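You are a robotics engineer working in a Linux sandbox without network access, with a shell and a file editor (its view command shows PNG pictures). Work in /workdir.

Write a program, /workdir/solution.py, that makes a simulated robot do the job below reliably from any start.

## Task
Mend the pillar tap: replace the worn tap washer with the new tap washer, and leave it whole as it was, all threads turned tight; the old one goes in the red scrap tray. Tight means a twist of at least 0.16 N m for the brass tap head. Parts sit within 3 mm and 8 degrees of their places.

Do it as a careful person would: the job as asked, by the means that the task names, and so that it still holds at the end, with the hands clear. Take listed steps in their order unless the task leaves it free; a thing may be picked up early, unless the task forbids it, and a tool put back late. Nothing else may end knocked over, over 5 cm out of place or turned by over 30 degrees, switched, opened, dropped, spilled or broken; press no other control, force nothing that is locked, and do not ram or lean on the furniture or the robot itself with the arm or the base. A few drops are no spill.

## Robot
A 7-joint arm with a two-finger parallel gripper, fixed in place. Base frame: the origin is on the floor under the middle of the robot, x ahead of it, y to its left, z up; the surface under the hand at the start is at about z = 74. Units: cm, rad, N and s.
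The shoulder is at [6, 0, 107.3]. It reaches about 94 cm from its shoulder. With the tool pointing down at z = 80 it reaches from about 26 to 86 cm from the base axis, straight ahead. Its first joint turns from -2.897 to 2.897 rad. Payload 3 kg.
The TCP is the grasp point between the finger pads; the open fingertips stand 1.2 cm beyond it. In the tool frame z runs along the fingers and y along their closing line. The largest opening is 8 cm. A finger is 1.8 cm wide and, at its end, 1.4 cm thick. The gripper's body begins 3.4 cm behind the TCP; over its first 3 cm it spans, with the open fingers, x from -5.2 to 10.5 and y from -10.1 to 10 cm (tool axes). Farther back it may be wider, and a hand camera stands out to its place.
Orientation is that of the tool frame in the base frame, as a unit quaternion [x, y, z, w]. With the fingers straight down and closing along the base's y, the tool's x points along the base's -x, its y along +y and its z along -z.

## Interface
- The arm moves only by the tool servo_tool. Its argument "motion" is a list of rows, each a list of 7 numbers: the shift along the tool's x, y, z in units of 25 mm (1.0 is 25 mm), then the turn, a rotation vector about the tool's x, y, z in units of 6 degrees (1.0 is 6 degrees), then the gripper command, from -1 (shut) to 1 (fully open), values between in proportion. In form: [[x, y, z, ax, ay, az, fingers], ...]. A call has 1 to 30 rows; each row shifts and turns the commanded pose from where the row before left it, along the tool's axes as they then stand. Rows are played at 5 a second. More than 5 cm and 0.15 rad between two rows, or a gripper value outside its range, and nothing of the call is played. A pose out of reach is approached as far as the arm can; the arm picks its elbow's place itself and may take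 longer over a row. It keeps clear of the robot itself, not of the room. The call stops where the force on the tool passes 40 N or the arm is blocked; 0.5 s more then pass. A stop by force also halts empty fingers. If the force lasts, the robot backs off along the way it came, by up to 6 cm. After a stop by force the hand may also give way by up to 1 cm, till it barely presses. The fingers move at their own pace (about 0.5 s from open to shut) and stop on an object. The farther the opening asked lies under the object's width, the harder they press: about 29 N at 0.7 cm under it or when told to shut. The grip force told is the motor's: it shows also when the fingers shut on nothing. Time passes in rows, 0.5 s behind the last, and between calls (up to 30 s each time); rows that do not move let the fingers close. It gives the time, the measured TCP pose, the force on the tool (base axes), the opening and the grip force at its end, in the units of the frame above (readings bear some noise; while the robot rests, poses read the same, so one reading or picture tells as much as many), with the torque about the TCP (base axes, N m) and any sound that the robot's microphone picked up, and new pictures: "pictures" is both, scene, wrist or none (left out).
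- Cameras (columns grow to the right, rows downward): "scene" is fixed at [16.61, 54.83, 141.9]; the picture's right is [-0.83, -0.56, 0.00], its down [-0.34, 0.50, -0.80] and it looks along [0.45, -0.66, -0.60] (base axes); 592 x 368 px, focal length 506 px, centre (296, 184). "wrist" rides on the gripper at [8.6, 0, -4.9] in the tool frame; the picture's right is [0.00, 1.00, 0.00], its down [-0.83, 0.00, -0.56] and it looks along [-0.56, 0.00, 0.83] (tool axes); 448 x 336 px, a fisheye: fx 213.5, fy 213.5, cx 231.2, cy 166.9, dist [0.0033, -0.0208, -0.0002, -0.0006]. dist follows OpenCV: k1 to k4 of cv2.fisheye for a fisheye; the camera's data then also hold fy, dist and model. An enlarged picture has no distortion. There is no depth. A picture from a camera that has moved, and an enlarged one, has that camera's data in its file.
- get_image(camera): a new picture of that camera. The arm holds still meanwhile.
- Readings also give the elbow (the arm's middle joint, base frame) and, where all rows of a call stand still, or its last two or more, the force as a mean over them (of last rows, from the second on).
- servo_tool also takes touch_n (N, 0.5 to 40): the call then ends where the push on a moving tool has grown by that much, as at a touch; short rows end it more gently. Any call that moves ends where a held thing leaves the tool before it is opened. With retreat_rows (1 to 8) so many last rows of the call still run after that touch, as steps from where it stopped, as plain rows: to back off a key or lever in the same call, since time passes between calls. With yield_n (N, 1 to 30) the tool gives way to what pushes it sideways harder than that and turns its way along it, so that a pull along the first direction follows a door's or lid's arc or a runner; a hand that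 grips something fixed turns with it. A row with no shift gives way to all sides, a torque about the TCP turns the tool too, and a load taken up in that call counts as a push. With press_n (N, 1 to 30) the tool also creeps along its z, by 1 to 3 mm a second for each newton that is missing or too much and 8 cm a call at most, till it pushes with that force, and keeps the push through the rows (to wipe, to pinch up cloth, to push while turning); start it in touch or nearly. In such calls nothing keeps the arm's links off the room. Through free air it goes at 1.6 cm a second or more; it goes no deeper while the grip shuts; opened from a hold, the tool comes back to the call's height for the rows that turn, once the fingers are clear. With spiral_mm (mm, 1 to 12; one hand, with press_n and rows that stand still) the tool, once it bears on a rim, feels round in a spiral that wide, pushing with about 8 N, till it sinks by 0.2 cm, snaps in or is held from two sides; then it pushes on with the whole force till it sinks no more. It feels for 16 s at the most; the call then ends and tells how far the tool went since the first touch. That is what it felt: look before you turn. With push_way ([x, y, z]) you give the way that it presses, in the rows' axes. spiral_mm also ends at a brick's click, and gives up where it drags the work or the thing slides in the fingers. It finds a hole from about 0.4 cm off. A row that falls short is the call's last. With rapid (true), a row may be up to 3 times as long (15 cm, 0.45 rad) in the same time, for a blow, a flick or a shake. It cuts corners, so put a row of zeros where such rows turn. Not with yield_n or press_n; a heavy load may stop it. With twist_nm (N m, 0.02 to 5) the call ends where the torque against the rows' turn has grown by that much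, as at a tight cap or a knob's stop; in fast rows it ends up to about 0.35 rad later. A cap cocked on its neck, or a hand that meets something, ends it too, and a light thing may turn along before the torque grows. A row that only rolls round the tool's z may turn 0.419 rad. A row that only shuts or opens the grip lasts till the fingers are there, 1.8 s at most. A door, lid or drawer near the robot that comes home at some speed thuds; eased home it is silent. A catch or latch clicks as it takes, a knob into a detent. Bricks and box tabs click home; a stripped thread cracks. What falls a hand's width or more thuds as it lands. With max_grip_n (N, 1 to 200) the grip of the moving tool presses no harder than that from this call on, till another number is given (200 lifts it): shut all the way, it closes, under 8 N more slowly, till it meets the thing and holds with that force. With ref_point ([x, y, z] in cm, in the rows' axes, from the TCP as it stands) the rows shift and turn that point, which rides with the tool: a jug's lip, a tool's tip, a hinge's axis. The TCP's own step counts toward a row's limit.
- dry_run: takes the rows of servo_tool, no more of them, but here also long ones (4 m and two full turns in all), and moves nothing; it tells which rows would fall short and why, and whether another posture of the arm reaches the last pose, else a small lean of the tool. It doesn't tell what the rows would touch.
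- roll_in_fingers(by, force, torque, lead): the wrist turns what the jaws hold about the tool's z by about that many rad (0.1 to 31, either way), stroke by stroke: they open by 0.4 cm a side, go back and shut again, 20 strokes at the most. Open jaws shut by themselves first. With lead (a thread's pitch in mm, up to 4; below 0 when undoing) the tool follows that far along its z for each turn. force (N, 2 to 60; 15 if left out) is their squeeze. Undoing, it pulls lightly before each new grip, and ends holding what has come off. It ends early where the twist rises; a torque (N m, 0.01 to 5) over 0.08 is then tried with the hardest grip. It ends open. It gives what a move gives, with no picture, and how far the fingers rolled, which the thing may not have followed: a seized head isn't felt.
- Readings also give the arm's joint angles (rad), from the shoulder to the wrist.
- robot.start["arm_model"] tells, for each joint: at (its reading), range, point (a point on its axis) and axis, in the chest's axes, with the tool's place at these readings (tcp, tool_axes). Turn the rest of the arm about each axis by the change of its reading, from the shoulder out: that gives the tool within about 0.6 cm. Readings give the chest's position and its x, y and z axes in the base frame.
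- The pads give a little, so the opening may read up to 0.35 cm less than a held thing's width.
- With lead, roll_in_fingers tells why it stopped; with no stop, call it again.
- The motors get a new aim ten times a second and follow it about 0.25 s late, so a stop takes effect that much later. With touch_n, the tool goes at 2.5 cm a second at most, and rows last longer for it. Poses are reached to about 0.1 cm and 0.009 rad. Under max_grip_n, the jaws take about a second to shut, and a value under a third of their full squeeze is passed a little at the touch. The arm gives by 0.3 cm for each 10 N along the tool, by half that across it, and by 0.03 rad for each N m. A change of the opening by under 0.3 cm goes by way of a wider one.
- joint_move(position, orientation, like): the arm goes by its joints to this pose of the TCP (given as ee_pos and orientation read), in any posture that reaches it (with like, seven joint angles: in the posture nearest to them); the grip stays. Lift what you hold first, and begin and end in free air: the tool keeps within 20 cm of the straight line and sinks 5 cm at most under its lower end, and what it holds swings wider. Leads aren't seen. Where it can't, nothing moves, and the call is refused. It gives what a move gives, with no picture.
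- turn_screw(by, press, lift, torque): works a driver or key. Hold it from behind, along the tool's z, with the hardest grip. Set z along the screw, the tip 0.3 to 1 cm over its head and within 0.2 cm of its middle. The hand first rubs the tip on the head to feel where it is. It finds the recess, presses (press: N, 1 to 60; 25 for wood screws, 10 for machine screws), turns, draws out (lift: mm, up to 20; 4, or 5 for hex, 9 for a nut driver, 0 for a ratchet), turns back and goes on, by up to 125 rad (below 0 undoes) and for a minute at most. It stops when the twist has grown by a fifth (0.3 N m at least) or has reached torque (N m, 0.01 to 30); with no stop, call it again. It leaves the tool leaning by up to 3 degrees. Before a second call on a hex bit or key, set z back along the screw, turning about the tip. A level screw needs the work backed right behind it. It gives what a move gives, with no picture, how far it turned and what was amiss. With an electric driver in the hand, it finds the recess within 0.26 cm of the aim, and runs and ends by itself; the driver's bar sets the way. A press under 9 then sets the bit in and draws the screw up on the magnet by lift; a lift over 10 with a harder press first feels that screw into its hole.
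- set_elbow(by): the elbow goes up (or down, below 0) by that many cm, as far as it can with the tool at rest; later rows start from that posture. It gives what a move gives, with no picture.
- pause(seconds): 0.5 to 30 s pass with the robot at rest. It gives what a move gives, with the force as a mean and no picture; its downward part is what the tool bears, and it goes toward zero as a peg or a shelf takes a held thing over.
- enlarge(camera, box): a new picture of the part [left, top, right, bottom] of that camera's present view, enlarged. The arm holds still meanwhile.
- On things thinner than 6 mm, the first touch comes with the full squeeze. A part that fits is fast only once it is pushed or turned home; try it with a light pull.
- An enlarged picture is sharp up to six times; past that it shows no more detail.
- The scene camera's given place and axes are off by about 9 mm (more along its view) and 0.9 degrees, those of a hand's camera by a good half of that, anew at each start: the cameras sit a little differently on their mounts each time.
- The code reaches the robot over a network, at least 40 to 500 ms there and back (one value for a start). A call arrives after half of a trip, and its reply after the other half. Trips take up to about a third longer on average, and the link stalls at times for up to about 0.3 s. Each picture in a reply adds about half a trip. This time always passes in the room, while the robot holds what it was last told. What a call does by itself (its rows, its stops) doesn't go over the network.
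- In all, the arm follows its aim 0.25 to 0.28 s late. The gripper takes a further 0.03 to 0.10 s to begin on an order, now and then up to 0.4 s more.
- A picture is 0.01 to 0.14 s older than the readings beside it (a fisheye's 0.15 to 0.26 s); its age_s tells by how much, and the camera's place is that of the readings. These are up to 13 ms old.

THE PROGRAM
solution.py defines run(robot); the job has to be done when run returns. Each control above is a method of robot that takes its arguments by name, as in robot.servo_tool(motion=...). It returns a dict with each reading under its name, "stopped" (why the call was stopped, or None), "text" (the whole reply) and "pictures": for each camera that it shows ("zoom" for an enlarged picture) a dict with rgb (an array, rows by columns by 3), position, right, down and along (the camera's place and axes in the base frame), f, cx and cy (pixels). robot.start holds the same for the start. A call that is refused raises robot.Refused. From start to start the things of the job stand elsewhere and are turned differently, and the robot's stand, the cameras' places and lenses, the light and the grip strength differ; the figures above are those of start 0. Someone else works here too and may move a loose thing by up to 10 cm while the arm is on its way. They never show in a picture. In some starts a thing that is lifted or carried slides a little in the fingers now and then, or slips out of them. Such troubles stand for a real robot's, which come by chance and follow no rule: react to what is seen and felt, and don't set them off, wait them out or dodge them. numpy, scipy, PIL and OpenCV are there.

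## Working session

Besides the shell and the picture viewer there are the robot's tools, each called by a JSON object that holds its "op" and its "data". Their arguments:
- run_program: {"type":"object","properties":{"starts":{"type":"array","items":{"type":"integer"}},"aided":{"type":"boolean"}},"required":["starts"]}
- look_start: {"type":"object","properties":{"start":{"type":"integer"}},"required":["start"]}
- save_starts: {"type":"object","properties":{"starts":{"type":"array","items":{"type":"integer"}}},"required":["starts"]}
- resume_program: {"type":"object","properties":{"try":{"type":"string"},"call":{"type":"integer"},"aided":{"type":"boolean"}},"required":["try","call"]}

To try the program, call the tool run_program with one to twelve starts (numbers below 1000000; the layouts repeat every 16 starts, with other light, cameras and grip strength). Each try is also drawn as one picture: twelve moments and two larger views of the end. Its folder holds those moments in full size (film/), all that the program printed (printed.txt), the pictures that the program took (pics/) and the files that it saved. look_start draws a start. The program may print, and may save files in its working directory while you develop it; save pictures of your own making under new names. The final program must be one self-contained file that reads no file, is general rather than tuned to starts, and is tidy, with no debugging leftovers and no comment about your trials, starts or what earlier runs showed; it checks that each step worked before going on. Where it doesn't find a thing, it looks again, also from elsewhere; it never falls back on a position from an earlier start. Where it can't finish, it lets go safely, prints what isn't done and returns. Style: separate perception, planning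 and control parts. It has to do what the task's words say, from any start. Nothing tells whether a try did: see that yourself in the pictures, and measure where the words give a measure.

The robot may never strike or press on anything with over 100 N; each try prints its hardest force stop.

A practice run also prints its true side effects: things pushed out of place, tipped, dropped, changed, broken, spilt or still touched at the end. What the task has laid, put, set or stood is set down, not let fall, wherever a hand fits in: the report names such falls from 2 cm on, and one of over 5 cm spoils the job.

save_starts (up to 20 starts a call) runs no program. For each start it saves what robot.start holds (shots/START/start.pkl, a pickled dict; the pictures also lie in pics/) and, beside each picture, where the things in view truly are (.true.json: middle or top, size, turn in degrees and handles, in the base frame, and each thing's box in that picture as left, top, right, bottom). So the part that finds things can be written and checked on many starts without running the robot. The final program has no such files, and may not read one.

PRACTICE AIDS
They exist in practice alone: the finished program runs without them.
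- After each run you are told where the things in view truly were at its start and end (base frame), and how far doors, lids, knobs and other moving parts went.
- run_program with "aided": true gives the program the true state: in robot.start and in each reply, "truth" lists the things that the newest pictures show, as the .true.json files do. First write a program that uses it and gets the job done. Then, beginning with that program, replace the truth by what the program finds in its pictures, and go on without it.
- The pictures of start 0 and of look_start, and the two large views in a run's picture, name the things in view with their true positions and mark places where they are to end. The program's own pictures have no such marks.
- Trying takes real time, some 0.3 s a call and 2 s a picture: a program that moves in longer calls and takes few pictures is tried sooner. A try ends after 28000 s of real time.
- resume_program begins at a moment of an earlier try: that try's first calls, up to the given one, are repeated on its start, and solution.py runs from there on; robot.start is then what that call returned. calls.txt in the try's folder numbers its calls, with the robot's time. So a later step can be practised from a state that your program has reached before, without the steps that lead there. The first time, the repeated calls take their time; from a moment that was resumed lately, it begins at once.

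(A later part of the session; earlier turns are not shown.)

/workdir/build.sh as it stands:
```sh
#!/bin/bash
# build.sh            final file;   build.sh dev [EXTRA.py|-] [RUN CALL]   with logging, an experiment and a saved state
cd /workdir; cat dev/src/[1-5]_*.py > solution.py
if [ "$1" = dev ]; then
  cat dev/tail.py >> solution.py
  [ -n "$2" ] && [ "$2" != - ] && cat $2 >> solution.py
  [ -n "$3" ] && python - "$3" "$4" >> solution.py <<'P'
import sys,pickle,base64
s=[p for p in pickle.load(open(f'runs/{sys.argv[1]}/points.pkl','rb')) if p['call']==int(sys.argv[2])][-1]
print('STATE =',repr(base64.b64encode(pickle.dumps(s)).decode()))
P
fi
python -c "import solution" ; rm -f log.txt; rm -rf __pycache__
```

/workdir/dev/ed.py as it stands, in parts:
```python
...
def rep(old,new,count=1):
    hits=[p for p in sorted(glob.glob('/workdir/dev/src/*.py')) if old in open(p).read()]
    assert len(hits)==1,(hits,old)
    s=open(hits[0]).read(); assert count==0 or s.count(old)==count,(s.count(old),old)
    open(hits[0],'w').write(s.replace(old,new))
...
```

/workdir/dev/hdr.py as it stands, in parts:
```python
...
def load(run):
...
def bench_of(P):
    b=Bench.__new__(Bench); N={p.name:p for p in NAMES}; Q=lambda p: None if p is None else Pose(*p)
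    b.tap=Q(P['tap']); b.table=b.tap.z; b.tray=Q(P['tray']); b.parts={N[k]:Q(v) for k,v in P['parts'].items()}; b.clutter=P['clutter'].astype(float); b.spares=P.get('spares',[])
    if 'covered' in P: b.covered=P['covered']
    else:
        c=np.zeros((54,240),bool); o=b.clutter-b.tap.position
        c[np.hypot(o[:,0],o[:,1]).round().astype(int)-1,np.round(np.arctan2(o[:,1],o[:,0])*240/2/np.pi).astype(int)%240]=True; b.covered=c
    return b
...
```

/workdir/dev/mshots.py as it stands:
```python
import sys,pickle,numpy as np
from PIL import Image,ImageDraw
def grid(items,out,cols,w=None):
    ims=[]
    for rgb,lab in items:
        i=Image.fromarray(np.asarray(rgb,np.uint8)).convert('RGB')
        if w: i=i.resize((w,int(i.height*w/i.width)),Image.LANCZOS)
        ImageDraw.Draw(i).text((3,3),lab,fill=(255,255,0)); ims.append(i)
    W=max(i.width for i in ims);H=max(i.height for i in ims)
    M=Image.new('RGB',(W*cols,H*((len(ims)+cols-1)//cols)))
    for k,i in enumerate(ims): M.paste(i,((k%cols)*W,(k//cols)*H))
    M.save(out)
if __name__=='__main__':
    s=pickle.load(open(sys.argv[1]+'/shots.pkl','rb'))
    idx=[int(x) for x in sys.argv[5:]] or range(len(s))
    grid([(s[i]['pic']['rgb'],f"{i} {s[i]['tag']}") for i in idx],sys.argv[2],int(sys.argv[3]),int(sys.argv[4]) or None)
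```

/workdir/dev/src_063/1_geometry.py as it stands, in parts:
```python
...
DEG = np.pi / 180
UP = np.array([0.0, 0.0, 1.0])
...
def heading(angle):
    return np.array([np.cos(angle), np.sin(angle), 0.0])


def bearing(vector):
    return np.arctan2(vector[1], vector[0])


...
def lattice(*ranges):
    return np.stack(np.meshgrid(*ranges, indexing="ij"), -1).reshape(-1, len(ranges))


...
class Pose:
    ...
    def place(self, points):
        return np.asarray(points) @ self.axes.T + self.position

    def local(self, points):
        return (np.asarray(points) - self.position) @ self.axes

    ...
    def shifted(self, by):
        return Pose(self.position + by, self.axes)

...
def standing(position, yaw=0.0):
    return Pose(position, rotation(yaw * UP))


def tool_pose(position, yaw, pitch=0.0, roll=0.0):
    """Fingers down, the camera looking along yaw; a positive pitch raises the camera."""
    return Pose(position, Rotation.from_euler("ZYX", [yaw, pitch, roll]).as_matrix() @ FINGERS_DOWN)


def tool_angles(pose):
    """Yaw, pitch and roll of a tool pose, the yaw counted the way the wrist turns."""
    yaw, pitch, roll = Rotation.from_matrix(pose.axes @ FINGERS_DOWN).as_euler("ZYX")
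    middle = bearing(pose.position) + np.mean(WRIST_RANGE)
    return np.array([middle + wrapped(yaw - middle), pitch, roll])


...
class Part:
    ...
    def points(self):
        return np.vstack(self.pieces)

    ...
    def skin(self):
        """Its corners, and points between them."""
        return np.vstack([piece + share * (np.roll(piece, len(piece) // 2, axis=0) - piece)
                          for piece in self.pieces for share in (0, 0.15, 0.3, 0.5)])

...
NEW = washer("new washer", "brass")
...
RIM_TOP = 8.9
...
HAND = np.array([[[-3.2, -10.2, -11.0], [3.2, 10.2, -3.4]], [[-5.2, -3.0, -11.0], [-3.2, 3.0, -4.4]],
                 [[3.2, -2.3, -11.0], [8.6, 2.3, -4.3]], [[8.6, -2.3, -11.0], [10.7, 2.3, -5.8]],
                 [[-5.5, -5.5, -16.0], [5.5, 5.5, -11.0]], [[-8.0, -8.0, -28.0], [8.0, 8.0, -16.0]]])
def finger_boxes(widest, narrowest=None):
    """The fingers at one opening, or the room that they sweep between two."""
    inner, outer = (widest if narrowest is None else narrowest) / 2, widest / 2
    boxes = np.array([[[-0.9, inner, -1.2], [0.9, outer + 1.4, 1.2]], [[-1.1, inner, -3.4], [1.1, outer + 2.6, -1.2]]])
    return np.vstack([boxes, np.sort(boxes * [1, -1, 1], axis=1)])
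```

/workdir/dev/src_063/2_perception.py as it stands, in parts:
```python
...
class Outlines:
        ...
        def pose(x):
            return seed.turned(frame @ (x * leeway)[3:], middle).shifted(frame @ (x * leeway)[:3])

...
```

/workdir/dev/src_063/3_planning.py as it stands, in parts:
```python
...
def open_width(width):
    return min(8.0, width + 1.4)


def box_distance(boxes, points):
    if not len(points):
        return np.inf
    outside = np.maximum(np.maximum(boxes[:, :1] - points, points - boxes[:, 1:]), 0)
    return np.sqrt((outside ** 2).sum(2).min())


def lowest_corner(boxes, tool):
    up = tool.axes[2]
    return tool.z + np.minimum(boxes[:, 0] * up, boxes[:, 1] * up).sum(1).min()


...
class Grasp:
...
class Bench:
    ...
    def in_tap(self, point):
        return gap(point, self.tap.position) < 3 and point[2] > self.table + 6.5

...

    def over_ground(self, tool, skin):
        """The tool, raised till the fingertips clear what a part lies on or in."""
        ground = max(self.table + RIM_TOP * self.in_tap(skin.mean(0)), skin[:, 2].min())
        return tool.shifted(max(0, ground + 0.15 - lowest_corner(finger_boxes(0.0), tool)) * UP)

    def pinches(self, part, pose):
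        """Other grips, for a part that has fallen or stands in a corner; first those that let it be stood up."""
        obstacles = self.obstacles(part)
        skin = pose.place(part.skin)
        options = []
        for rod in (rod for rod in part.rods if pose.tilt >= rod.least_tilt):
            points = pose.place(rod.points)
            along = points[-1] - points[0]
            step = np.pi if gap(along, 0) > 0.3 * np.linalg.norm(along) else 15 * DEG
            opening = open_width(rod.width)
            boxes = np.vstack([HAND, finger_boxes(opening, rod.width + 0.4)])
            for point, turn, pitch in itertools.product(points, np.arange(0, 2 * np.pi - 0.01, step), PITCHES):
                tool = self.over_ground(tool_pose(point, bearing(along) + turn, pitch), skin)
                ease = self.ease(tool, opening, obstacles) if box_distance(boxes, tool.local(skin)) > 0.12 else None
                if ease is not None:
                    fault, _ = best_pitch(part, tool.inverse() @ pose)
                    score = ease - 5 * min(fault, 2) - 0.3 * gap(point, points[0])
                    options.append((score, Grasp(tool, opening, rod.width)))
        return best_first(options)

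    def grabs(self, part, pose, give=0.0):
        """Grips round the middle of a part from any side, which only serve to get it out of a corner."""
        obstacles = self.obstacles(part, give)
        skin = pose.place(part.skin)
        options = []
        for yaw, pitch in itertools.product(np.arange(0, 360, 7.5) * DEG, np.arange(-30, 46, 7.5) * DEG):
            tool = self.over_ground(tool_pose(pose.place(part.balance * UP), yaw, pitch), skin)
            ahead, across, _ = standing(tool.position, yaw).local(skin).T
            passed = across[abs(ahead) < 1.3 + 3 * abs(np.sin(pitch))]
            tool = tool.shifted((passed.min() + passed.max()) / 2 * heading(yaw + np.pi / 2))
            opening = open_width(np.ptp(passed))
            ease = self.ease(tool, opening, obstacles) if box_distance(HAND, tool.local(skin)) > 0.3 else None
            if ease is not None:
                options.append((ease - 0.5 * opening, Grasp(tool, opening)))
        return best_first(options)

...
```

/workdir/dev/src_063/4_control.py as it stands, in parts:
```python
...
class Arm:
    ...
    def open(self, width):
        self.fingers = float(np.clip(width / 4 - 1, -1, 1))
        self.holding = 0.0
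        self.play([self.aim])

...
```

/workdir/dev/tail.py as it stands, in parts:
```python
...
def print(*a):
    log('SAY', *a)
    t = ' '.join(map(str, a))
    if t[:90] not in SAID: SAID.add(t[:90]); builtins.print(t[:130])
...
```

```bash
cd /workdir
cat dev/tail.py; cat f.sh; bash build.sh dev; sed -n 100,200p runs/063_start216/calls.txt | tr '\n' ';'
```

```text
# ------------------------------------------------------------------ dev only
import builtins, pickle, time, traceback, base64
np.set_printoptions(precision=2, suppress=True, linewidth=220)
LOG = open('log.txt', 'w')
MAXCALLS = 1100; TRUTH = {}; SHOTS = []; CALLS = [0]
NAMES = {HANDLE: ('cross handle', 45), HEAD: ('brass tap head', 90), WORN: ('worn tap washer', 0), NEW: ('new tap washer', 0)}
def log(*a): builtins.print(*a, file=LOG, flush=True)
SAID = set()
def print(*a):
    log('SAY', *a)
    t = ' '.join(map(str, a))
    if t[:90] not in SAID: SAID.add(t[:90]); builtins.print(t[:130])
class Spy:
    def __init__(s, r): s.r = r; s.last = s.start = r.start; s.Refused = r.Refused
    def __getattr__(s, name):
        def call(**k):
            CALLS[0] += 1
            if CALLS[0] > MAXCALLS: raise RuntimeError('too many calls')
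            l = getattr(s.r, name)(**k)
            if l.get('ee_pos') is not None: s.last = l
            for t in l.get('truth', []):
                if 'centre' in t: TRUTH[t['name']] = t
            for c, p in (l.get('pictures') or {}).items():
                SHOTS.append(dict(pic=p, tag=f'{CALLS[0]} {c}', K=dict(TRUTH), w=s.last['width'], p=s.last['ee_pos'], q=s.last['orientation']))
            opts = {a: b for a, b in k.items() if a != 'motion'}
            if name == 'servo_tool':
                P = Pose(l['ee_pos'], Rotation.from_quat(l['orientation']).as_matrix())
                heard = [x for x in l['text'].split('\n') if x.startswith('heard')]
                log(f"  {CALLS[0]} n={len(k['motion'])} {opts or ''} p={P.position} a={(tool_angles(P)/DEG).round(1)} F={l['force']} Tz={l['wrist_torque'][2]} w={l['width']} g={l['finger_force']} q={np.array(l['joint angles'])} e={l['elbow'][2]}" + ' OOR' * ('out of reach' in l['text']), (l['stopped'] or '')[:70], *heard)
            elif name == 'dry_run': log(f"  {CALLS[0]} dry", l['text'][:400].replace('\n', ' | '))
            return l
        return call
def against(part, pose):
    t = TRUTH.get(NAMES[part][0])
    if pose is None or t is None: return ''
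    return f"err={pose.place(part.middle) - t['centre']} tilt={pose.tilt/DEG:.1f}/{t['tilt']} dyaw={wrapped(pose.yaw - (t['yaw'] + NAMES[part][1]) * DEG, part.symmetry)/DEG:.1f}"
def wrap(owner, name, after):
    f = owner[name] if isinstance(owner, dict) else getattr(owner, name)
    def g(*a, **k):
        t0 = time.process_time(); r = f(*a, **k); after(r, time.process_time() - t0, *a); return r
    owner.__setitem__(name, g) if isinstance(owner, dict) else setattr(owner, name, g)
class LM(list):
    def __getitem__(s, i): v = max(s, default=0); s.clear(); return v
LASTMATCH = LM()
wrap(Outlines, 'match', lambda r, t, *a: LASTMATCH.append(r))
_still = Job.check_still
def still(job, *a):
    try: _still(job, *a)
    finally: m = LASTMATCH[0]; m and log(f'  still {m:.2f}')
Job.check_still = still
_grasp = Job.grasp
def grasp(job, part, pose, g):
    if g.width != part.grip_width or g.tool.tilt < 3: log('PINCH' if g.width else f'GRAB open {g.opening:.1f}', part.name, 'at', pose.local(g.tool.position), 'angles', tool_angles(g.tool) / DEG, 'then', np.array(best_pitch(part, g.tool.inverse() @ pose)) / [1, DEG])
    _grasp(job, part, pose, g)
Job.grasp = grasp
wrap(globals(), 'upright_handle', lambda r, t, *a: r and log(f'ESTc handle at call {CALLS[0]}', r.position, against(HANDLE, r), f'match=1.00 {t:.1f}s'))
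for _n in ('track_pose', 'search_pose', 'washer_in_bore'): wrap(globals(), _n, lambda r, t, part, *a, _n=_n: log(f'EST{_n[0]} {part.name} at call {CALLS[0]}', None if r is None else r.position, against(part, r), f'match={LASTMATCH[0]:.2f} {t:.1f}s'))
def _grip(r, t, part, view, tool, grip):
    log(f'GRIP {part.name} at call {CALLS[0]}', None if r is None else f"shift={r.place(part.middle) - grip.place(part.middle)} swing={Rotation.from_matrix(r.axes @ grip.axes.T).as_rotvec()/DEG}", 'new', r and against(part, tool @ r), 'old', against(part, tool @ grip), f'match={LASTMATCH[0]:.2f} {t:.1f}s')
wrap(globals(), 'estimate_grip', _grip)
wrap(globals(), 'calibrate', lambda r, t, s, c: log('CAL', len(s), r[0].position, Rotation.from_matrix(r[0].axes).as_rotvec() / DEG, 'cap', r[1], 'true', TRUTH.get('cross handle', {}).get('centre'), f'misfit {r[2]:.3f}'))
def pack(job):
    P = lambda p: None if p is None else (p.position, p.axes)
    b = job.bench
    return dict(call=CALLS[0], aim=P(job.arm.aim), fingers=job.arm.fingers, holding=job.arm.holding, hues=job.eyes.hues, mount=P(job.eyes.mounts['wrist']), on_tool=P(job.eyes.on_tool),
                lens={k: (v if k != 'rgb' else None) for k, v in job.eyes.lens.items()}, homes={k.name: P(v) for k, v in job.homes.items()}, lost={k.name: v for k, v in job.lost.items()},
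                held=job.held and job.held.name, grip=P(job.grip), tap=P(b.tap), tray=P(b.tray), parts={k.name: P(v) for k, v in b.parts.items()}, covered=b.covered, spares=b.spares, clutter=b.clutter.astype(np.float16))
def unpack(robot, s):
    P = lambda p: None if p is None else Pose(*p); N = {p.name: p for p in NAMES}
    job = Job.__new__(Job); job.troubles = (Mishap, robot.Refused); CALLS[0] = s['call']
    job.arm = a = Arm.__new__(Arm); a.robot = robot; a.reading = robot.start; a.aim = P(s['aim']) or a.pose; a.fingers = s['fingers']; a.holding = s['holding'] and robot.start['width']
    job.eyes = e = Eyes.__new__(Eyes); e.robot, e.arm = robot, a; e.lens = dict(s['lens'], rgb=np.zeros((336, 448, 3))); e.on_tool = P(s['on_tool']); e.hues = s['hues']; e.mounts = dict(scene=Pose([0, 0, 0]), wrist=P(s['mount']))
    job.bench = b = Bench.__new__(Bench); b.tap = P(s['tap']); b.table = b.tap.z; b.tray = P(s['tray']); b.parts = {N[k]: P(v) for k, v in s['parts'].items()}; b.spares = s.get('spares', []); b.covered = s['covered'] if 'covered' in s else cover(b, s); b.clutter = s['clutter'].astype(float)
    job.homes = {N[k]: P(v) for k, v in s['homes'].items()}; job.lost = {N[k]: v for k, v in s['lost'].items()}; job.held = s['held'] and N[s['held']]; job.grip = P(s['grip'])
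    for k, v in vars(FRESH).items():
        if k[0] != '_': vars(job).setdefault(k, v)
    return job
class FRESH: foiled = []; fruitless = []; doubted = []; lean = None; dropped = set(); rethreads = 0
def cover(b, s):
    c = np.zeros((54, 240), bool); o = s['clutter'].astype(float) - b.tap.position
    c[np.hypot(o[:, 0], o[:, 1]).round().astype(int) - 1, np.round(np.arctan2(o[:, 1], o[:, 0]) * 240 / 2 / np.pi).astype(int) % 240] = True
    return c
POINTS = []; SKIP = []
_empty = Job.empty_hand; _persist = Job.persist; STEP = ['']
def persist(job, name, step):
    if SKIP:
        if name != SKIP[0]: return True
        SKIP.clear()
    STEP[0] = name; return _persist(job, name, step)
def empty_hand(job):
    if job.bench is not None:
        POINTS.append(dict(pack(job), step=STEP[0])); log(f'STEP {STEP[0]} POINT call={CALLS[0]} t={job.arm.reading["t"]}')
    _empty(job)
Job.persist = persist; Job.empty_hand = empty_hand
STATE = None; EXPERIMENT = None
def run(robot):
    spy = Spy(robot)
    try:
        if STATE:
            s = pickle.loads(base64.b64decode(STATE)); job = unpack(spy, s); SKIP.append(s['step'])
        else: job = Job(spy)
        EXPERIMENT(job) if EXPERIMENT else job.run()
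    except Exception:
        log(traceback.format_exc()); print(traceback.format_exc()[-150:])
    pickle.dump(POINTS, open('points.pkl', 'wb')); pickle.dump(SHOTS, open('shots.pkl', 'wb'))
wrap(globals(), 'handle_on_spindle', lambda r, t, *a: log(f'ESTh handle at call {CALLS[0]}', r and r.position, r and r.tilt / DEG, against(HANDLE, r), f'match={LASTMATCH[0]:.2f} {t:.1f}s'))
#!/bin/bash
sed -n "$2" runs/$1/log.txt | sed "s/stopped in row/row/; s/the force on the tool changed by as much as was.*/touch/; s/ q=.*e=[0-9.]*//; s/ Tz=[-0-9.]*//; s/  */ /g" | grep -v "n=1 p\|every row is in" | cut -c1-${3:-150}
100 122.0 s pause;101 122.2 s enlarge;102 123.7 s servo_tool;103 128.6 s servo_tool;104 130.9 s servo_tool;105 132.2 s servo_tool;106 133.1 s servo_tool;107 136.4 s servo_tool;108 137.3 s servo_tool;109 138.2 s servo_tool;110 139.7 s servo_tool;111 143.6 s servo_tool;112 145.1 s servo_tool;113 146.0 s servo_tool;114 146.9 s servo_tool;115 149.2 s servo_tool;116 150.1 s servo_tool;117 151.0 s servo_tool;118 152.9 s servo_tool;119 156.8 s servo_tool;120 158.1 s servo_tool;121 159.0 s servo_tool;122 160.1 s servo_tool;123 162.5 s servo_tool;124 163.4 s servo_tool;125 164.3 s servo_tool;126 165.8 s servo_tool;127 169.7 s servo_tool;128 171.0 s servo_tool;129 171.9 s servo_tool;130 173.4 s servo_tool;131 175.7 s servo_tool;132 176.6 s servo_tool;133 177.4 s servo_tool;134 179.0 s servo_tool;135 182.9 s servo_tool;136 184.4 s servo_tool;137 185.3 s servo_tool;138 186.8 s servo_tool;139 189.1 s servo_tool;140 190.0 s servo_tool;141 191.5 s servo_tool;142 195.4 s servo_tool;143 196.7 s servo_tool;144 197.6 s servo_tool;145 199.0 s servo_tool;146 201.3 s servo_tool;147 202.2 s servo_tool;148 203.1 s servo_tool;149 204.6 s servo_tool;150 205.5 s servo_tool;151 206.8 s servo_tool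;152 207.7 s servo_tool;153 209.1 s servo_tool;154 210.4 s servo_tool;155 211.3 s servo_tool;156 212.6 s servo_tool;157 214.1 s servo_tool;158 215.0 s servo_tool;159 216.3 s servo_tool;160 217.6 s servo_tool;161 219.3 s servo_tool;162 220.6 s servo_tool;163 221.9 s servo_tool;164 222.8 s servo_tool;165 224.1 s servo_tool;166 225.3 s servo_tool;167 226.2 s servo_tool;168 228.0 s servo_tool;169 229.3 s servo_tool;170 230.5 s pause;171 230.7 s enlarge;172 233.0 s servo_tool;173 234.9 s servo_tool;174 235.3 s dry_run;175 238.8 s servo_tool;176 240.1 s servo_tool;177 241.3 s pause;178 241.4 s enlarge;179 242.1 s dry_run;180 242.3 s get_image;181 243.7 s servo_tool;182 246.9 s servo_tool;183 248.0 s servo_tool;184 249.5 s servo_tool;185 250.6 s servo_tool;186 252.0 s servo_tool;187 253.2 s servo_tool;188 254.6 s pause;189 254.8 s enlarge;190 258.2 s servo_tool;191 259.4 s pause;192 259.5 s enlarge;193 261.2 s servo_tool;194 263.3 s servo_tool;195 264.5 s pause;196 264.7 s enlarge;197 268.1 s servo_tool;198 269.3 s pause;199 269.4 s enlarge;200 269.9 s dry_run;
```

{"op": "run_program", "data": {"starts": [216], "aided": true}}

```text
start 216: the program ran to its end; ended at 602 s after 439 calls; force stops 0; side effects: none; picture: runs/064_start216/film.png
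truly, at the start (base frame, cm): new tap washer middle [41.3, 54.6, 75.7], turned 171.0 degrees; brass tap head middle [51.5, 50.1, 85.1], turned -45.0 degrees; cross handle middle [51.5, 50.1, 88.2], turned -45.0 degrees; scrap tray top [49.2, 35.3, 74.4], turned -40.0 degrees; red seal middle [68.8, 18.6, 74.6], turned -45.0 degrees
truly, at the end (base frame, cm): brass tap head middle [51.5, 50.1, 85.1], turned -46.0 degrees; cross handle middle [51.5, 50.1, 88.2], turned -45.0 degrees; worn tap washer middle [48.9, 35.4, 76.1], turned -52.0 degrees; scrap tray top [49.2, 35.3, 74.4], turned -40.0 degrees; red scrap tray middle [49.2, 35.3, 74.9], turned -40.0 degrees; tap leaflet middle [64.1, 60.4, 87.3], turned -50.0 degrees; trap body middle [76.2, 27.4, 77.6], turned 45.0 degrees; red seal middle [68.8, 18.6, 74.6], turned -45.0 degrees
The tap is mended.
```

```bash
cd /workdir && grep -n "STEP" runs/064_start216/log.txt | head; ./f.sh 064_start216 135,185p 170; cat > solution.py <<'E'
def run(robot):
    s = robot.start
    print(s['t'], s['ee_pos'], s['orientation'], s['force'], s['wrist_torque'], s['width'], s['stopped'])
    print(s['text'][:700])
E
```

```text
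44:STEP take the handle off POINT call=58 t=62.1
76:STEP take the head out POINT call=97 t=114.7
184:STEP put the worn washer in the scrap tray POINT call=212 t=278.0
216:STEP put the new washer in POINT call=252 t=331.2
248:STEP screw the head in tight POINT call=292 t=383.9
336:STEP push the handle on POINT call=391 t=535.8
366:STEP see that the worn washer is still in the tray POINT call=429 t=587.5
372:STEP see that the worn washer is still in the tray POINT call=438 t=598.8
 159 n=3 p=[51.5 50.01 85.63] a=[118.2 0.1 -0.2] F=[-1.1, -2.6, 0.1] w=2.99 g=37.7 
 160 n=3 p=[51.51 50.01 85.63] a=[118.2 0.2 -0.1] F=[0.6, -3.4, -8.3] w=2.99 g=37.4 
 162 n=3 p=[51.53 50.03 85.64] a=[148.9 0.2 -0.1] F=[-0.2, -2.2, -0.8] w=2.99 g=38.0 
 163 n=3 p=[51.53 50.03 85.64] a=[149. 0.2 -0.1] F=[3.2, 1.6, -11.3] w=2.98 g=37.6 
 165 n=3 p=[51.54 50.06 85.66] a=[179.2 0.2 -0. ] F=[1.8, -2.5, -2.3] w=2.98 g=37.5 
 166 n=3 p=[51.54 50.06 85.66] a=[179.2 0.2 -0. ] F=[4.3, 0.5, -11.6] w=2.98 g=37.7 
 169 n=8 p=[51.41 50.15 85.72] a=[-0.9 -0. -0.1] F=[0.4, -0.2, 0.7] w=4.36 g=0.0 
 171 n=3 {'max_grip_n': 60} p=[51.41 50.06 85.66] a=[-0.7 0.2 -0.2] F=[-2.5, -3.3, 0.9] w=2.95 g=37.5 
 173 n=3 p=[51.41 50.06 85.66] a=[-0.7 0.2 -0.2] F=[-0.2, -2.0, -14.1] w=2.95 g=38.3 
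 175 n=3 p=[51.45 50.03 85.67] a=[29.7 0.2 -0.2] F=[-3.6, -5.4, -0.3] w=2.95 g=38.2 
 176 n=3 p=[51.45 50.03 85.67] a=[29.8 0.2 -0.2] F=[0.4, -3.1, -8.9] w=2.95 g=37.8 
 178 n=3 p=[51.47 50.01 85.68] a=[60.3 0.2 -0.1] F=[-1.7, -5.9, -0.2] w=2.95 g=38.5 
 179 n=3 p=[51.47 50.01 85.69] a=[60.3 0.2 -0.1] F=[1.6, -2.6, -9.1] w=2.95 g=38.1 
 181 n=3 p=[51.5 50. 85.7] a=[91. 0.2 -0.2] F=[-2.8, -6.1, 0.3] w=2.95 g=38.0 
 182 n=3 p=[51.5 50. 85.7] a=[91. 0.2 -0.2] F=[0.3, -2.8, -12.6] w=2.95 g=38.3 
 184 n=3 p=[51.51 50.01 85.73] a=[121.4 0.1 -0.2] F=[-1.3, -6.4, -0.5] w=2.95 g=38.0 
 185 n=3 p=[51.51 50.01 85.73] a=[121.4 0.1 -0.2] F=[2.5, -3.4, -13.1] w=2.95 g=38.0 
 187 n=3 p=[51.53 50.03 85.74] a=[151.9 0.2 -0.1] F=[-1.7, -6.8, -0.6] w=2.95 g=38.2 
 188 n=3 p=[51.53 50.03 85.75] a=[151.9 0.2 0.2] F=[0.4, -3.7, -13.1] w=2.97 g=38.3 
 190 n=3 p=[51.52 50.14 85.89] a=[182.4 0. 0. ] F=[1.2, -0.2, -1.8] w=3.02 g=38.0 
 191 n=4 p=[51.42 50.15 86.55] a=[182.4 -0. 0.1] F=[0.2, -1.0, -1.8] w=3.02 g=37.9 
 192 n=7 p=[51.42 50.15 88.42] a=[182.4 -0. 0.1] F=[0.0, -0.1, -2.1] w=3.02 g=37.5 
 193 n=2 p=[51.47 50.11 89.89] a=[182.4 -0. 0.1] F=[0.1, -1.4, -2.0] w=3.02 g=38.2 
 195 n=14 p=[27.47 56.06 89.91] a=[79.4 0.2 0.1] F=[-0.8, -0.4, -3.3] w=3.02 g=38.1 
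 196 n=3 p=[27.4 56.11 84.36] a=[79. 0.3 0.2] F=[0.3, 0.2, -1.7] w=3.02 g=38.1 
GRIP tap head at call 198 shift=[0. 0. 0.] swing=[0. 0. 0.] new err=[0.01 0.04 0.12] tilt=0.3/2 dyaw=-0.0 old err=[0.01 0.04 0.12] tilt=0.3/2 dyaw=-0.0 match=0.95 0.3s
 201 n=3 p=[27.47 56.02 79.78] a=[79. 0.3 0.2] F=[0.2, -0.8, -1.7] w=3.02 g=37.7 
 202 n=28 {'touch_n': 2.5} p=[27.43 55.98 77.3 ] a=[79. 0.3 0.2] F=[0.6, 1.0, -1.9] w=3.02 g=38.0 row 15: touch
 204 n=4 p=[27.34 55.98 82.76] a=[79. 0.3 0.2] F=[1.1, -1.5, 0.6] w=4.38 g=0.2 
 205 n=2 p=[27.4 55.98 87.03] a=[79. 0.3 0.2] F=[0.0, 0.7, 0.8] w=4.38 g=0.0 
 206 n=3 p=[27.55 54.01 87. ] a=[93.9 -0.2 -0. ] F=[0.7, 0.8, -0.4] w=4.38 g=0.1 
 210 n=13 p=[25.41 55.93 86.93] a=[ 4. -0. 0.1] F=[-0.7, 0.6, 0.5] w=8.0 g=0.0 
ESTt tap head at call 212 [27.3 56.12 73.99] err=[ 0.01 0.01 -0.01] tilt=0.2/0 dyaw=1.1 match=0.97 0.5s
STEP put the worn washer in the scrap tray POINT call=212 t=278.0
```

{"op": "resume_program", "data": {"try": "063_start216", "call": 168, "aided": true}}

```text
start 216: the program ran to its end; ended at 228 s after 0 calls; force stops 1, the hardest at 40 N; side effects: spare tap head is still touched; picture: runs/065_start216/film.png
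truly, at the start (base frame, cm): new tap washer middle [41.3, 54.6, 75.7], turned 171.0 degrees; brass tap head middle [51.5, 50.1, 85.1], turned -45.0 degrees; cross handle middle [51.5, 50.1, 88.2], turned -45.0 degrees; scrap tray top [49.2, 35.3, 74.4], turned -40.0 degrees; red seal middle [68.8, 18.6, 74.6], turned -45.0 degrees
truly, at the end (base frame, cm): new tap washer middle [41.3, 54.6, 75.7], turned 171.0 degrees; brass tap head middle [51.5, 50.1, 85.7], turned -28.0 degrees; cross handle middle [35.4, 44.1, 75.0], turned -69.0 degrees; scrap tray top [49.2, 35.3, 74.4], turned -40.0 degrees; tap leaflet middle [64.1, 60.4, 87.3], turned -50.0 degrees; red scrap tray middle [49.2, 35.3, 74.9], turned -40.0 degrees
228.0 [51.49, 50.12, 86.05] [1.0, 0.017, 0.003, 0.005] [-1.1, 0.4, -0.1] [0.04, -0.01, -0.02] 2.96 stopped in row 3: the force on the tool passed its limit at 40 N (the readings are from after the stop); the commanded pose is now the measured one
t: 228.0
ee_pos: [51.49, 50.12, 86.05]
orientation: [1.0, 0.017, 0.003, 0.005]
force: [-1.1, 0.4, -0.1]
wrist_torque: [0.04, -0.01, -0.02]
width: 2.96
finger_force: 37.6
joint angles: [0.202, 0.831, 0.764, 1.656, -0.695, 0.948, -1.946]
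elbow: [31.31, 11.14, 124.41]
joints allow a turn about the tool's z of: [4.887, -1.745]
chest position: [0.01, -0.01, 107.3]
chest axes: [[1.0, 0.0, 0.0], [0.0, 1.0, 0.0], [0.0, 0.0, 1.0]]
stops so far: 1, the hardest at 40 N
stopped in row 3: the force on the tool passed its limit at 40 N (the readings are from after the stop); the commanded pose is now the measured one
```

```bash
cd /workdir && cp dev/sol_063.py solution.py && cat dev/mc5.py; cat dev/ed.py; grep -n "STEP\|SAY\|EST\|GRAB\|PINCH" runs/062_start204/log.txt | sed -n 1,60p | cut -c1-170
```

```text
exec(open('/workdir/dev/hdr.py').read())
from multiprocessing import Pool
runs=[glob.glob(f'/workdir/runs/06[012]_start{s}')[0] for s in range(189,205)]
def short(tool):
    u=tool.place([0,0,-HAND_LENGTH])-HAND_LENGTH*UP
    rise=u[2]+HAND_LENGTH-SHOULDER[2]
    return gap(u,SHOULDER)-WRIST_OFFSET-np.sqrt(ARM_LENGTH**2-rise**2)
def scene(seed):
    rng=np.random.default_rng(seed); run=runs[seed%16]
    b=bench_of(pickle.load(open(run+'/points.pkl','rb'))[-1]); part=[HANDLE,NEW,HEAD,NEW][seed//16%4]
    b.parts={HEAD:standing(b.tap.position+HEAD.seat*UP)} if part is HANDLE else {}
    for _ in range(2000):
        place=b.tap.position+rng.uniform(3,16)*heading(rng.uniform(0,2*np.pi))
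        on=b.over_board(place,-0.5); place[2]+=BOARD_TOP*on
        axes=rotation(rng.uniform(0,7)*UP)@rotation([0,rng.choice([0,part.fallen[0],part.fallen[0]]),0]); pose=Pose(place-axes@part.middle,axes); pose=pose.shifted((place[2]-part.heights(pose).min())*UP)
        pts=pose.place(part.skin)
        if (gap(pts,b.tap.position)<2.4).any() or (not on and b.over_board(pts).any()) or b.over_tray(pts).any(): continue
        if part is HEAD and pose.tilt<.1 and abs(b.tap.local(place)[1])<2 and on and b.tap.local(place)[0]>0: continue
        c=b.clutter[gap(b.clutter,place)<5]
        if len(c) and (gap(c[:,None],pts).min()<0.3): continue
        return b,part,pose,on
def ext(b,part,pose,rolls,sides,give=2.5):
    obst=b.obstacles(part,give); obst=obst[gap(obst,pose.position)<24]; skin=pose.place(part.skin)
    for yaw,pitch,roll,side in itertools.product(np.arange(0,360,7.5)*DEG,np.arange(-30,46,7.5)*DEG,np.array(rolls)*DEG,sides):
        tool=tool_pose(pose.place(part.balance*UP),yaw,pitch,roll)
        ahead,across,_=standing(tool.position,yaw).local(skin).T
        passed=across[abs(ahead)<1.3+3*abs(np.sin(pitch))]
        op=open_width(np.ptp(passed))
        tool=b.over_ground(tool.shifted(((passed.min()+passed.max())/2+side*(8-op)/2)*heading(yaw+np.pi/2)),skin)
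        op=8 if side else op
        if roll: tool=tool.shifted(op/2*abs(np.sin(roll))*UP)
        if short(tool)<-0.3 and b.ease(tool,op,obst) is not None and box_distance(HAND,tool.local(skin))>0.3: return True
    return False
def one(seed):
    b,part,pose,on=scene(seed)
    ok=lambda gs: any(short(g.tool)<-0.3 for g in gs)
    now=ok(b.grasps(part,pose)) or ok(b.grabs(part,pose,2.5)) or ok(b.pinches(part,pose))
    r=[now]
    for a in (((0,),(-1,1)),((-12,12),(0,))): r.append(now or ext(b,part,pose,*a))
    return seed,part.name,b.tap.local(pose.place(part.middle)),pose.tilt/DEG,on,r,gap(pose.position,0)
if __name__=='__main__':
    cv2.setNumThreads(1)
    with Pool(2) as p: R=p.map(one,range(256),4)
    pickle.dump(R,open('/workdir/tmp/mc5.pkl','wb'))
    for n in ('handle','tap head','new washer'): print(n,np.mean([r[5] for r in R if r[1]==n],0))
    for r in sorted(R,key=lambda r:(r[1],r[4],r[2][1])):
        if not r[5][0]: print(r[0],r[1],r[2][:2].round(1),round(r[3]),'board'*int(r[4]),np.array(r[5],int),round(r[6]))
import glob
def rep(old,new,count=1):
    hits=[p for p in sorted(glob.glob('/workdir/dev/src/*.py')) if old in open(p).read()]
    assert len(hits)==1,(hits,old)
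    s=open(hits[0]).read(); assert count==0 or s.count(old)==count,(s.count(old),old)
    open(hits[0],'w').write(s.replace(old,new))
def cut(start,end,new):
    """replace from `start` up to (not including) `end`"""
    hits=[p for p in sorted(glob.glob('/workdir/dev/src/*.py')) if start in open(p).read()]
    assert len(hits)==1,(hits,start)
    s=open(hits[0]).read(); i=s.index(start); j=s.index(end,i+len(start)) if end else len(s)
    open(hits[0],'w').write(s[:i]+new+s[j:])
44:STEP take the handle off POINT call=58 t=55.9
48:ESTc handle at call 65 [51.46 57.16 87.28] err=[-0.04  0.06  0.03] tilt=0.0/0 dyaw=0.0 match=1.00 0.0s
73:ESTc handle at call 95 [41.44 45.34 74.07] err=[-0.06  0.04  0.02] tilt=0.0/0 dyaw=1.0 match=1.00 0.0s
74:STEP take the head out POINT call=95 t=103.7
78:ESTt tap head at call 102 [51.51 57.22 82.05] err=[-0.01  0.1   0.05] tilt=0.4/0 dyaw=-1.3 match=0.96 0.4s
173:ESTt tap head at call 202 [33.47 57.14 74.05] err=[-0.03  0.03  0.05] tilt=0.2/0 dyaw=0.2 match=0.97 0.6s
174:STEP put the worn washer in the scrap tray POINT call=202 t=251.2
178:ESTt worn washer at call 209 [51.48 57.16 81.28] err=[-0.02  0.06  0.08] tilt=0.2/0 dyaw=3.0 match=0.96 0.1s
209:ESTt worn washer at call 246 [63.87 42.43 74.44] err=[-0.03  0.03  0.04] tilt=0.2/0 dyaw=1.6 match=0.91 0.1s
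210:STEP put the new washer in POINT call=246 t=304.2
213:ESTt new washer at call 252 [49.49 66.82 74.06] err=[-0.02  0.01  0.06] tilt=0.4/0 dyaw=5.4 match=0.95 0.1s
228:SAY While trying to put the new washer in: the part slipped out of the fingers
229:STEP put the new washer in POINT call=268 t=332.2
236:ESTs new washer at call 279 [52.09 65.81 75.43] err=[0.04 0.03 0.04] tilt=110.3/105 dyaw=5.2 match=0.89 0.8s
242:SAY While trying to put the new washer in: the hand doesn't fit round the new washer
243:STEP put the new washer in POINT call=284 t=347.7
247:ESTt new washer at call 291 [52.08 65.77 75.66] err=[-0.02  0.01  0.16] tilt=114.3/105 dyaw=-6.2 match=0.86 0.1s
253:SAY While trying to put the new washer in: the hand doesn't fit round the new washer
254:STEP put the new washer in POINT call=296 t=359.0
257:ESTt new washer at call 302 [52.08 65.79 75.39] err=[0.04 0.01 0.06] tilt=108.1/105 dyaw=4.7 match=0.91 0.1s
263:SAY While trying to put the new washer in: the hand doesn't fit round the new washer
264:STEP put the new washer in POINT call=307 t=369.5
266:SAY Not done: put the new washer in; screw the head in tight; push the handle on; see that the worn washer is still in the tray
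```

```bash
cd /workdir && cat dev/slips.py; cat dev/hdr.py | head -70
```

```text
import glob,re,sys,pickle,numpy as np
np.set_printoptions(precision=1,suppress=True)
for d in sorted(sum((glob.glob(f'runs/{r}_start*') for r in sys.argv[1:]),[])):
    L=open(d+'/log.txt').read().split('\n')
    try: tap=pickle.load(open(d+'/points.pkl','rb'))[-1]['tap']
    except Exception: continue
    loc=lambda p:(np.array(p)-tap[0])@tap[1]
    for i,l in enumerate(L):
        if l.startswith('SAY') and 'slipped' in l:
            mv=[x for x in L[max(0,i-8):i] if ' p=[' in x][-2:]
            P=[np.array(re.search(r'p=\[(.*?)\]',x)[1].split(),float) for x in mv]
            nx=next((x for x in L[i:] if x.startswith('EST') and 'None' not in x),'')
            m=re.search(r'EST. (.*?) at call \d+ \[(.*?)\].*tilt=(\S+)',nx)
            print(d[5:],l[20:34],loc(P[0]),'->',loc(P[1]),'stop' if 'left the' in mv[-1] else '    ','|',m and (m[1],str(loc(np.array(m[2].split(),float))),m[3]))
import sys,pickle,glob,numpy as np
sys.path.insert(0,'/workdir/dev')
exec(''.join(open(f).read() for f in sorted(glob.glob('/workdir/dev/src/[1-3]_*.py'))))
from mshots import grid
np.set_printoptions(precision=2, suppress=True, linewidth=220)
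NAMES = {HANDLE: ('cross handle', 45), HEAD: ('brass tap head', 90), WORN: ('worn tap washer', 0), NEW: ('new tap washer', 0)}
def load(run):
    d=sorted(glob.glob(f'/workdir/runs/{run}*'),key=len)[0]
    S=pickle.load(open(d+'/shots.pkl','rb')); P=pickle.load(open(d+'/points.pkl','rb'))[-1]
    for s in S:
        cam='scene' if 'scene' in s['tag'] else 'wrist'
        s['view']=View(s['pic'],P['hues'][cam],Pose(*P['mount']) if cam=='wrist' else Pose([0,0,0]))
        s['call']=int(s['tag'].split()[0])
        if s.get('p') is not None: s['tool']=Pose(s['p'],Rotation.from_quat(s['q']).as_matrix())
    for s in S:
        if 'tool' in s and 'scene' not in s['tag']: s['view'].mark_hand(s['tool'],s.get('w',0.0))
    return S,P
def overlay(s,part=None,pose=None,colour=None):
    rgb=np.array(s['pic']['rgb'],np.uint8).copy(); v=s['view']
    if colour:
        m=v.mask(colour).astype(np.uint8); c,_=cv2.findContours(m,cv2.RETR_LIST,cv2.CHAIN_APPROX_NONE); cv2.drawContours(rgb,c,-1,(255,0,255),1)
    if pose is not None:
        m=v.draw(part.showing(colour,pose) if colour in part.looks else part.pieces,pose).astype(np.uint8); c,_=cv2.findContours(m,cv2.RETR_LIST,cv2.CHAIN_APPROX_NONE); cv2.drawContours(rgb,c,-1,(255,255,0),1)
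    return rgb,s['tag']
def bench_of(P):
    b=Bench.__new__(Bench); N={p.name:p for p in NAMES}; Q=lambda p: None if p is None else Pose(*p)
    b.tap=Q(P['tap']); b.table=b.tap.z; b.tray=Q(P['tray']); b.parts={N[k]:Q(v) for k,v in P['parts'].items()}; b.clutter=P['clutter'].astype(float); b.spares=P.get('spares',[])
    if 'covered' in P: b.covered=P['covered']
    else:
        c=np.zeros((54,240),bool); o=b.clutter-b.tap.position
        c[np.hypot(o[:,0],o[:,1]).round().astype(int)-1,np.round(np.arctan2(o[:,1],o[:,0])*240/2/np.pi).astype(int)%240]=True; b.covered=c
    return b
def outline(rgb,mask,col):
    c,_=cv2.findContours(mask.astype(np.uint8),cv2.RETR_LIST,cv2.CHAIN_APPROX_NONE); cv2.drawContours(rgb,c,-1,col,1); return rgb
import json
from PIL import Image
def pics(run,kind='',lo=0,hi=10**6):
    d=glob.glob(f'/workdir/runs/{run}*')[0]; out=[]
    for f in sorted(glob.glob(d+'/pics/*.png'),key=lambda f:int(f.split('/')[-1].split('_')[0])):
        n=int(f.split('/')[-1].split('_')[0])
        if kind in f.split('/')[-1] and lo<=n<=hi:
            p=json.load(open(f[:-3]+'json')); p['rgb']=np.array(Image.open(f).convert('RGB')); p['n']=n; out.append(p)
    return out
def plain(run):
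    """views (by picture number), mount and bench of a run without logging"""
    ps=pics(run); d=glob.glob(f'/workdir/runs/{run}*')[0]
    kind={int(f.split('/')[-1].split('_')[0]):f.split('_')[-1][:-4] for f in glob.glob(d+'/pics/*.png')}
    w=[p for p in ps if 'dist' in p]; hue=table_hue(w[0]['rgb']); I=Pose([0,0,0])
    V={p['n']:View(p,hue,I) for p in ps if 'dist' in p or kind[p['n']]=='zoom'}
    for p in ps:
        if p['n'] in V and ('dist' in p or kind[p['n']]=='zoom'): V[p['n']].rgb=p['rgb']
    ns=sorted(V); iz=[i for i,n in enumerate(ns) if V[n].fisheye is None][0]
    views=[V[n] for n in ns[iz-3:iz]]; cap=find_cap(views); S=[]
    for n in ns[iz:iz+10]:
        px=cap_pixel(V[n],at_height(cap,89.15))
        if px is not None: S.append((V[n],px))
    m,cap,mis=calibrate(S,cap); m,cap,mis=calibrate(S,cap)
    for v in V.values(): v.remount(m)
    foot=cap-CAP_TOP*UP; views=[V[ns[1]]]+views
    return V,m,Bench(standing(foot,find_spout(views,foot)),views),views
ON_TOOL=None
def tool_of(v,run_on_tool): return v.told@run_on_tool.inverse()
```

```bash
cd /workdir && python - <<'E'
import sys; sys.path.insert(0,'dev')
from ed import *
rep('''    def over_ground(self, tool, skin):
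        """The tool, raised till the fingertips clear what a part lies on or in."""
        ground = max(self.table + RIM_TOP * self.in_tap(skin.mean(0)), skin[:, 2].min())
        return tool.shifted(max(0, ground + 0.15 - lowest_corner(finger_boxes(0.0), tool)) * UP)
''','''    def over_ground(self, tool, opening, skin):
        """The tool, raised till the fingertips clear what a part lies on or in."""
        ground = max(self.table + RIM_TOP * self.in_tap(skin.mean(0)), skin[:, 2].min())
        return tool.shifted(max(0, ground + 0.15 - lowest_corner(finger_boxes(opening), tool)) * UP)
''')
rep('''tool = self.over_ground(tool_pose(point, bearing(along) + turn, pitch), skin)''','''tool = self.over_ground(tool_pose(point, bearing(along) + turn, pitch), opening, skin)''')
rep('''        for yaw, pitch in itertools.product(np.arange(0, 360, 7.5) * DEG, np.arange(-30, 46, 7.5) * DEG):
            tool = self.over_ground(tool_pose(pose.place(part.balance * UP), yaw, pitch), skin)
            ahead, across, _ = standing(tool.position, yaw).local(skin).T
            passed = across[abs(ahead) < 1.3 + 3 * abs(np.sin(pitch))]
            tool = tool.shifted((passed.min() + passed.max()) / 2 * heading(yaw + np.pi / 2))
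            opening = open_width(np.ptp(passed))
            ease = self.ease(tool, opening, obstacles) if box_distance(HAND, tool.local(skin)) > 0.3 else None
            if ease is not None:
                options.append((ease - 0.5 * opening, Grasp(tool, opening)))
''','''        for yaw, pitch, roll in lattice(np.arange(0, 360, 7.5), np.arange(-30, 46, 7.5), [-14, -7, 0, 7, 14]) * DEG:
            tool = tool_pose(pose.place(part.balance * UP), yaw, pitch, roll)
            ahead, across, _ = standing(tool.position, yaw).local(skin).T
            passed = across[abs(ahead) < 1.3 + 3 * abs(np.sin(pitch))]
            opening = open_width(np.ptp(passed))
            tool = tool.shifted((passed.min() + passed.max()) / 2 * heading(yaw + np.pi / 2))
            tool = self.over_ground(tool, opening, skin)
            ease = self.ease(tool, opening, obstacles) if box_distance(HAND, tool.local(skin)) > 0.3 else None
            if ease is not None:
                options.append((ease - 0.5 * opening - 30 * abs(roll), Grasp(tool, opening)))
''')
E
cat > /tmp/t.py <<'E'
exec(open('/workdir/dev/hdr.py').read())
import time
P=pickle.load(open('/workdir/runs/062_start204/points.pkl','rb'))[-1]
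b=bench_of(P); pose=b.parts[NEW]
for give in (0,2.5):
    t=time.time(); G=b.grabs(NEW,pose,give); print(give,len(G),time.time()-t)
    for g in G[:12]: print(tool_angles(g.tool)/DEG,g.tool.position,g.opening)
E
python /tmp/t.py; bash build.sh dev - 062_start204 268
```

```text
0 8 3.8664212226867676
[37.5  0.   0. ] [53.17 65.1  75.41] 5.0193329577307235
[37.5  0.  -7. ] [53.17 65.1  75.88] 5.0193329577307235
[45.  0. -7.] [53.25 65.08 75.88] 5.063561329922491
[45.  -7.5 -7. ] [53.25 65.08 75.98] 5.063561329922491
[45.   7.5 -7. ] [53.25 65.08 75.98] 5.063561329922491
[ 45.   0. -14.] [53.25 65.08 76.33] 5.063561329922491
[ 45.   -7.5 -14. ] [53.25 65.08 76.43] 5.063561329922491
[ 37.5   0.  -14. ] [53.17 65.1  76.32] 5.0193329577307235
2.5 22 3.6392710208892822
[37.5  0.   0. ] [53.17 65.1  75.41] 5.0193329577307235
[37.5  7.5  0. ] [53.17 65.1  75.52] 5.0193329577307235
[37.5 15.  -0. ] [53.17 65.1  75.6 ] 5.0193329577307235
[30.   7.5  0. ] [53.09 65.14 75.52] 4.925777337603961
[37.5  7.5 -7. ] [53.17 65.1  75.98] 5.0193329577307235
[37.5  0.  -7. ] [53.17 65.1  75.88] 5.0193329577307235
[45.  0. -7.] [53.25 65.08 75.88] 5.063561329922491
[45.   7.5 -7. ] [53.25 65.08 75.98] 5.063561329922491
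[45.  -7.5 -7. ] [53.25 65.08 75.98] 5.063561329922491
[45. 15. -7.] [53.25 65.08 76.06] 5.063561329922491
[30.   7.5 -7. ] [53.09 65.14 75.98] 4.925777337603961
[30.   7.5  7. ] [53.09 65.14 75.98] 4.925777337603961
```

{"op": "resume_program", "data": {"try": "062_start204", "call": 268, "aided": true}}

```text
start 204: the program ran to its end; ended at 821 s after 365 calls; force stops 0; side effects: none; picture: runs/066_start204/film.png
truly, at the start (base frame, cm): new tap washer middle [49.5, 66.8, 75.7], turned 49.0 degrees; brass tap head middle [51.5, 57.1, 85.1], turned -45.0 degrees; cross handle middle [51.5, 57.1, 88.2], turned -45.0 degrees; scrap tray top [64.0, 42.4, 74.4], turned -31.0 degrees; red scrap tray middle [64.0, 42.4, 74.9], turned -31.0 degrees
truly, at the end (base frame, cm): brass tap head middle [51.5, 57.1, 85.1], turned -107.0 degrees; cross handle middle [51.5, 57.1, 88.2], turned -45.0 degrees; worn tap washer middle [63.9, 42.4, 76.1], turned -14.0 degrees; scrap tray top [64.0, 42.5, 74.4], turned -31.0 degrees; red scrap tray middle [64.0, 42.5, 74.9], turned -31.0 degrees; trap body middle [76.2, 34.5, 77.6], turned 45.0 degrees; red seal middle [68.8, 25.7, 74.6], turned -45.0 degrees; trap bottom middle [83.3, 26.7, 76.6], turned -45.0 degrees; tap leaflet middle [65.0, 72.4, 87.3], turned -44.0 degrees; black sealing ring middle [76.2, 19.7, 75.2], turned -45.0 degrees; seal rest middle [76.2, 19.7, 74.5], turned -45.0 degrees
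While trying to put the new washer in: the new washer has moved
While trying to put the new washer in: the part slipped out of the fingers
While trying to screw the head in tight: the part slipped out of the fingers
The tap is mended.
```

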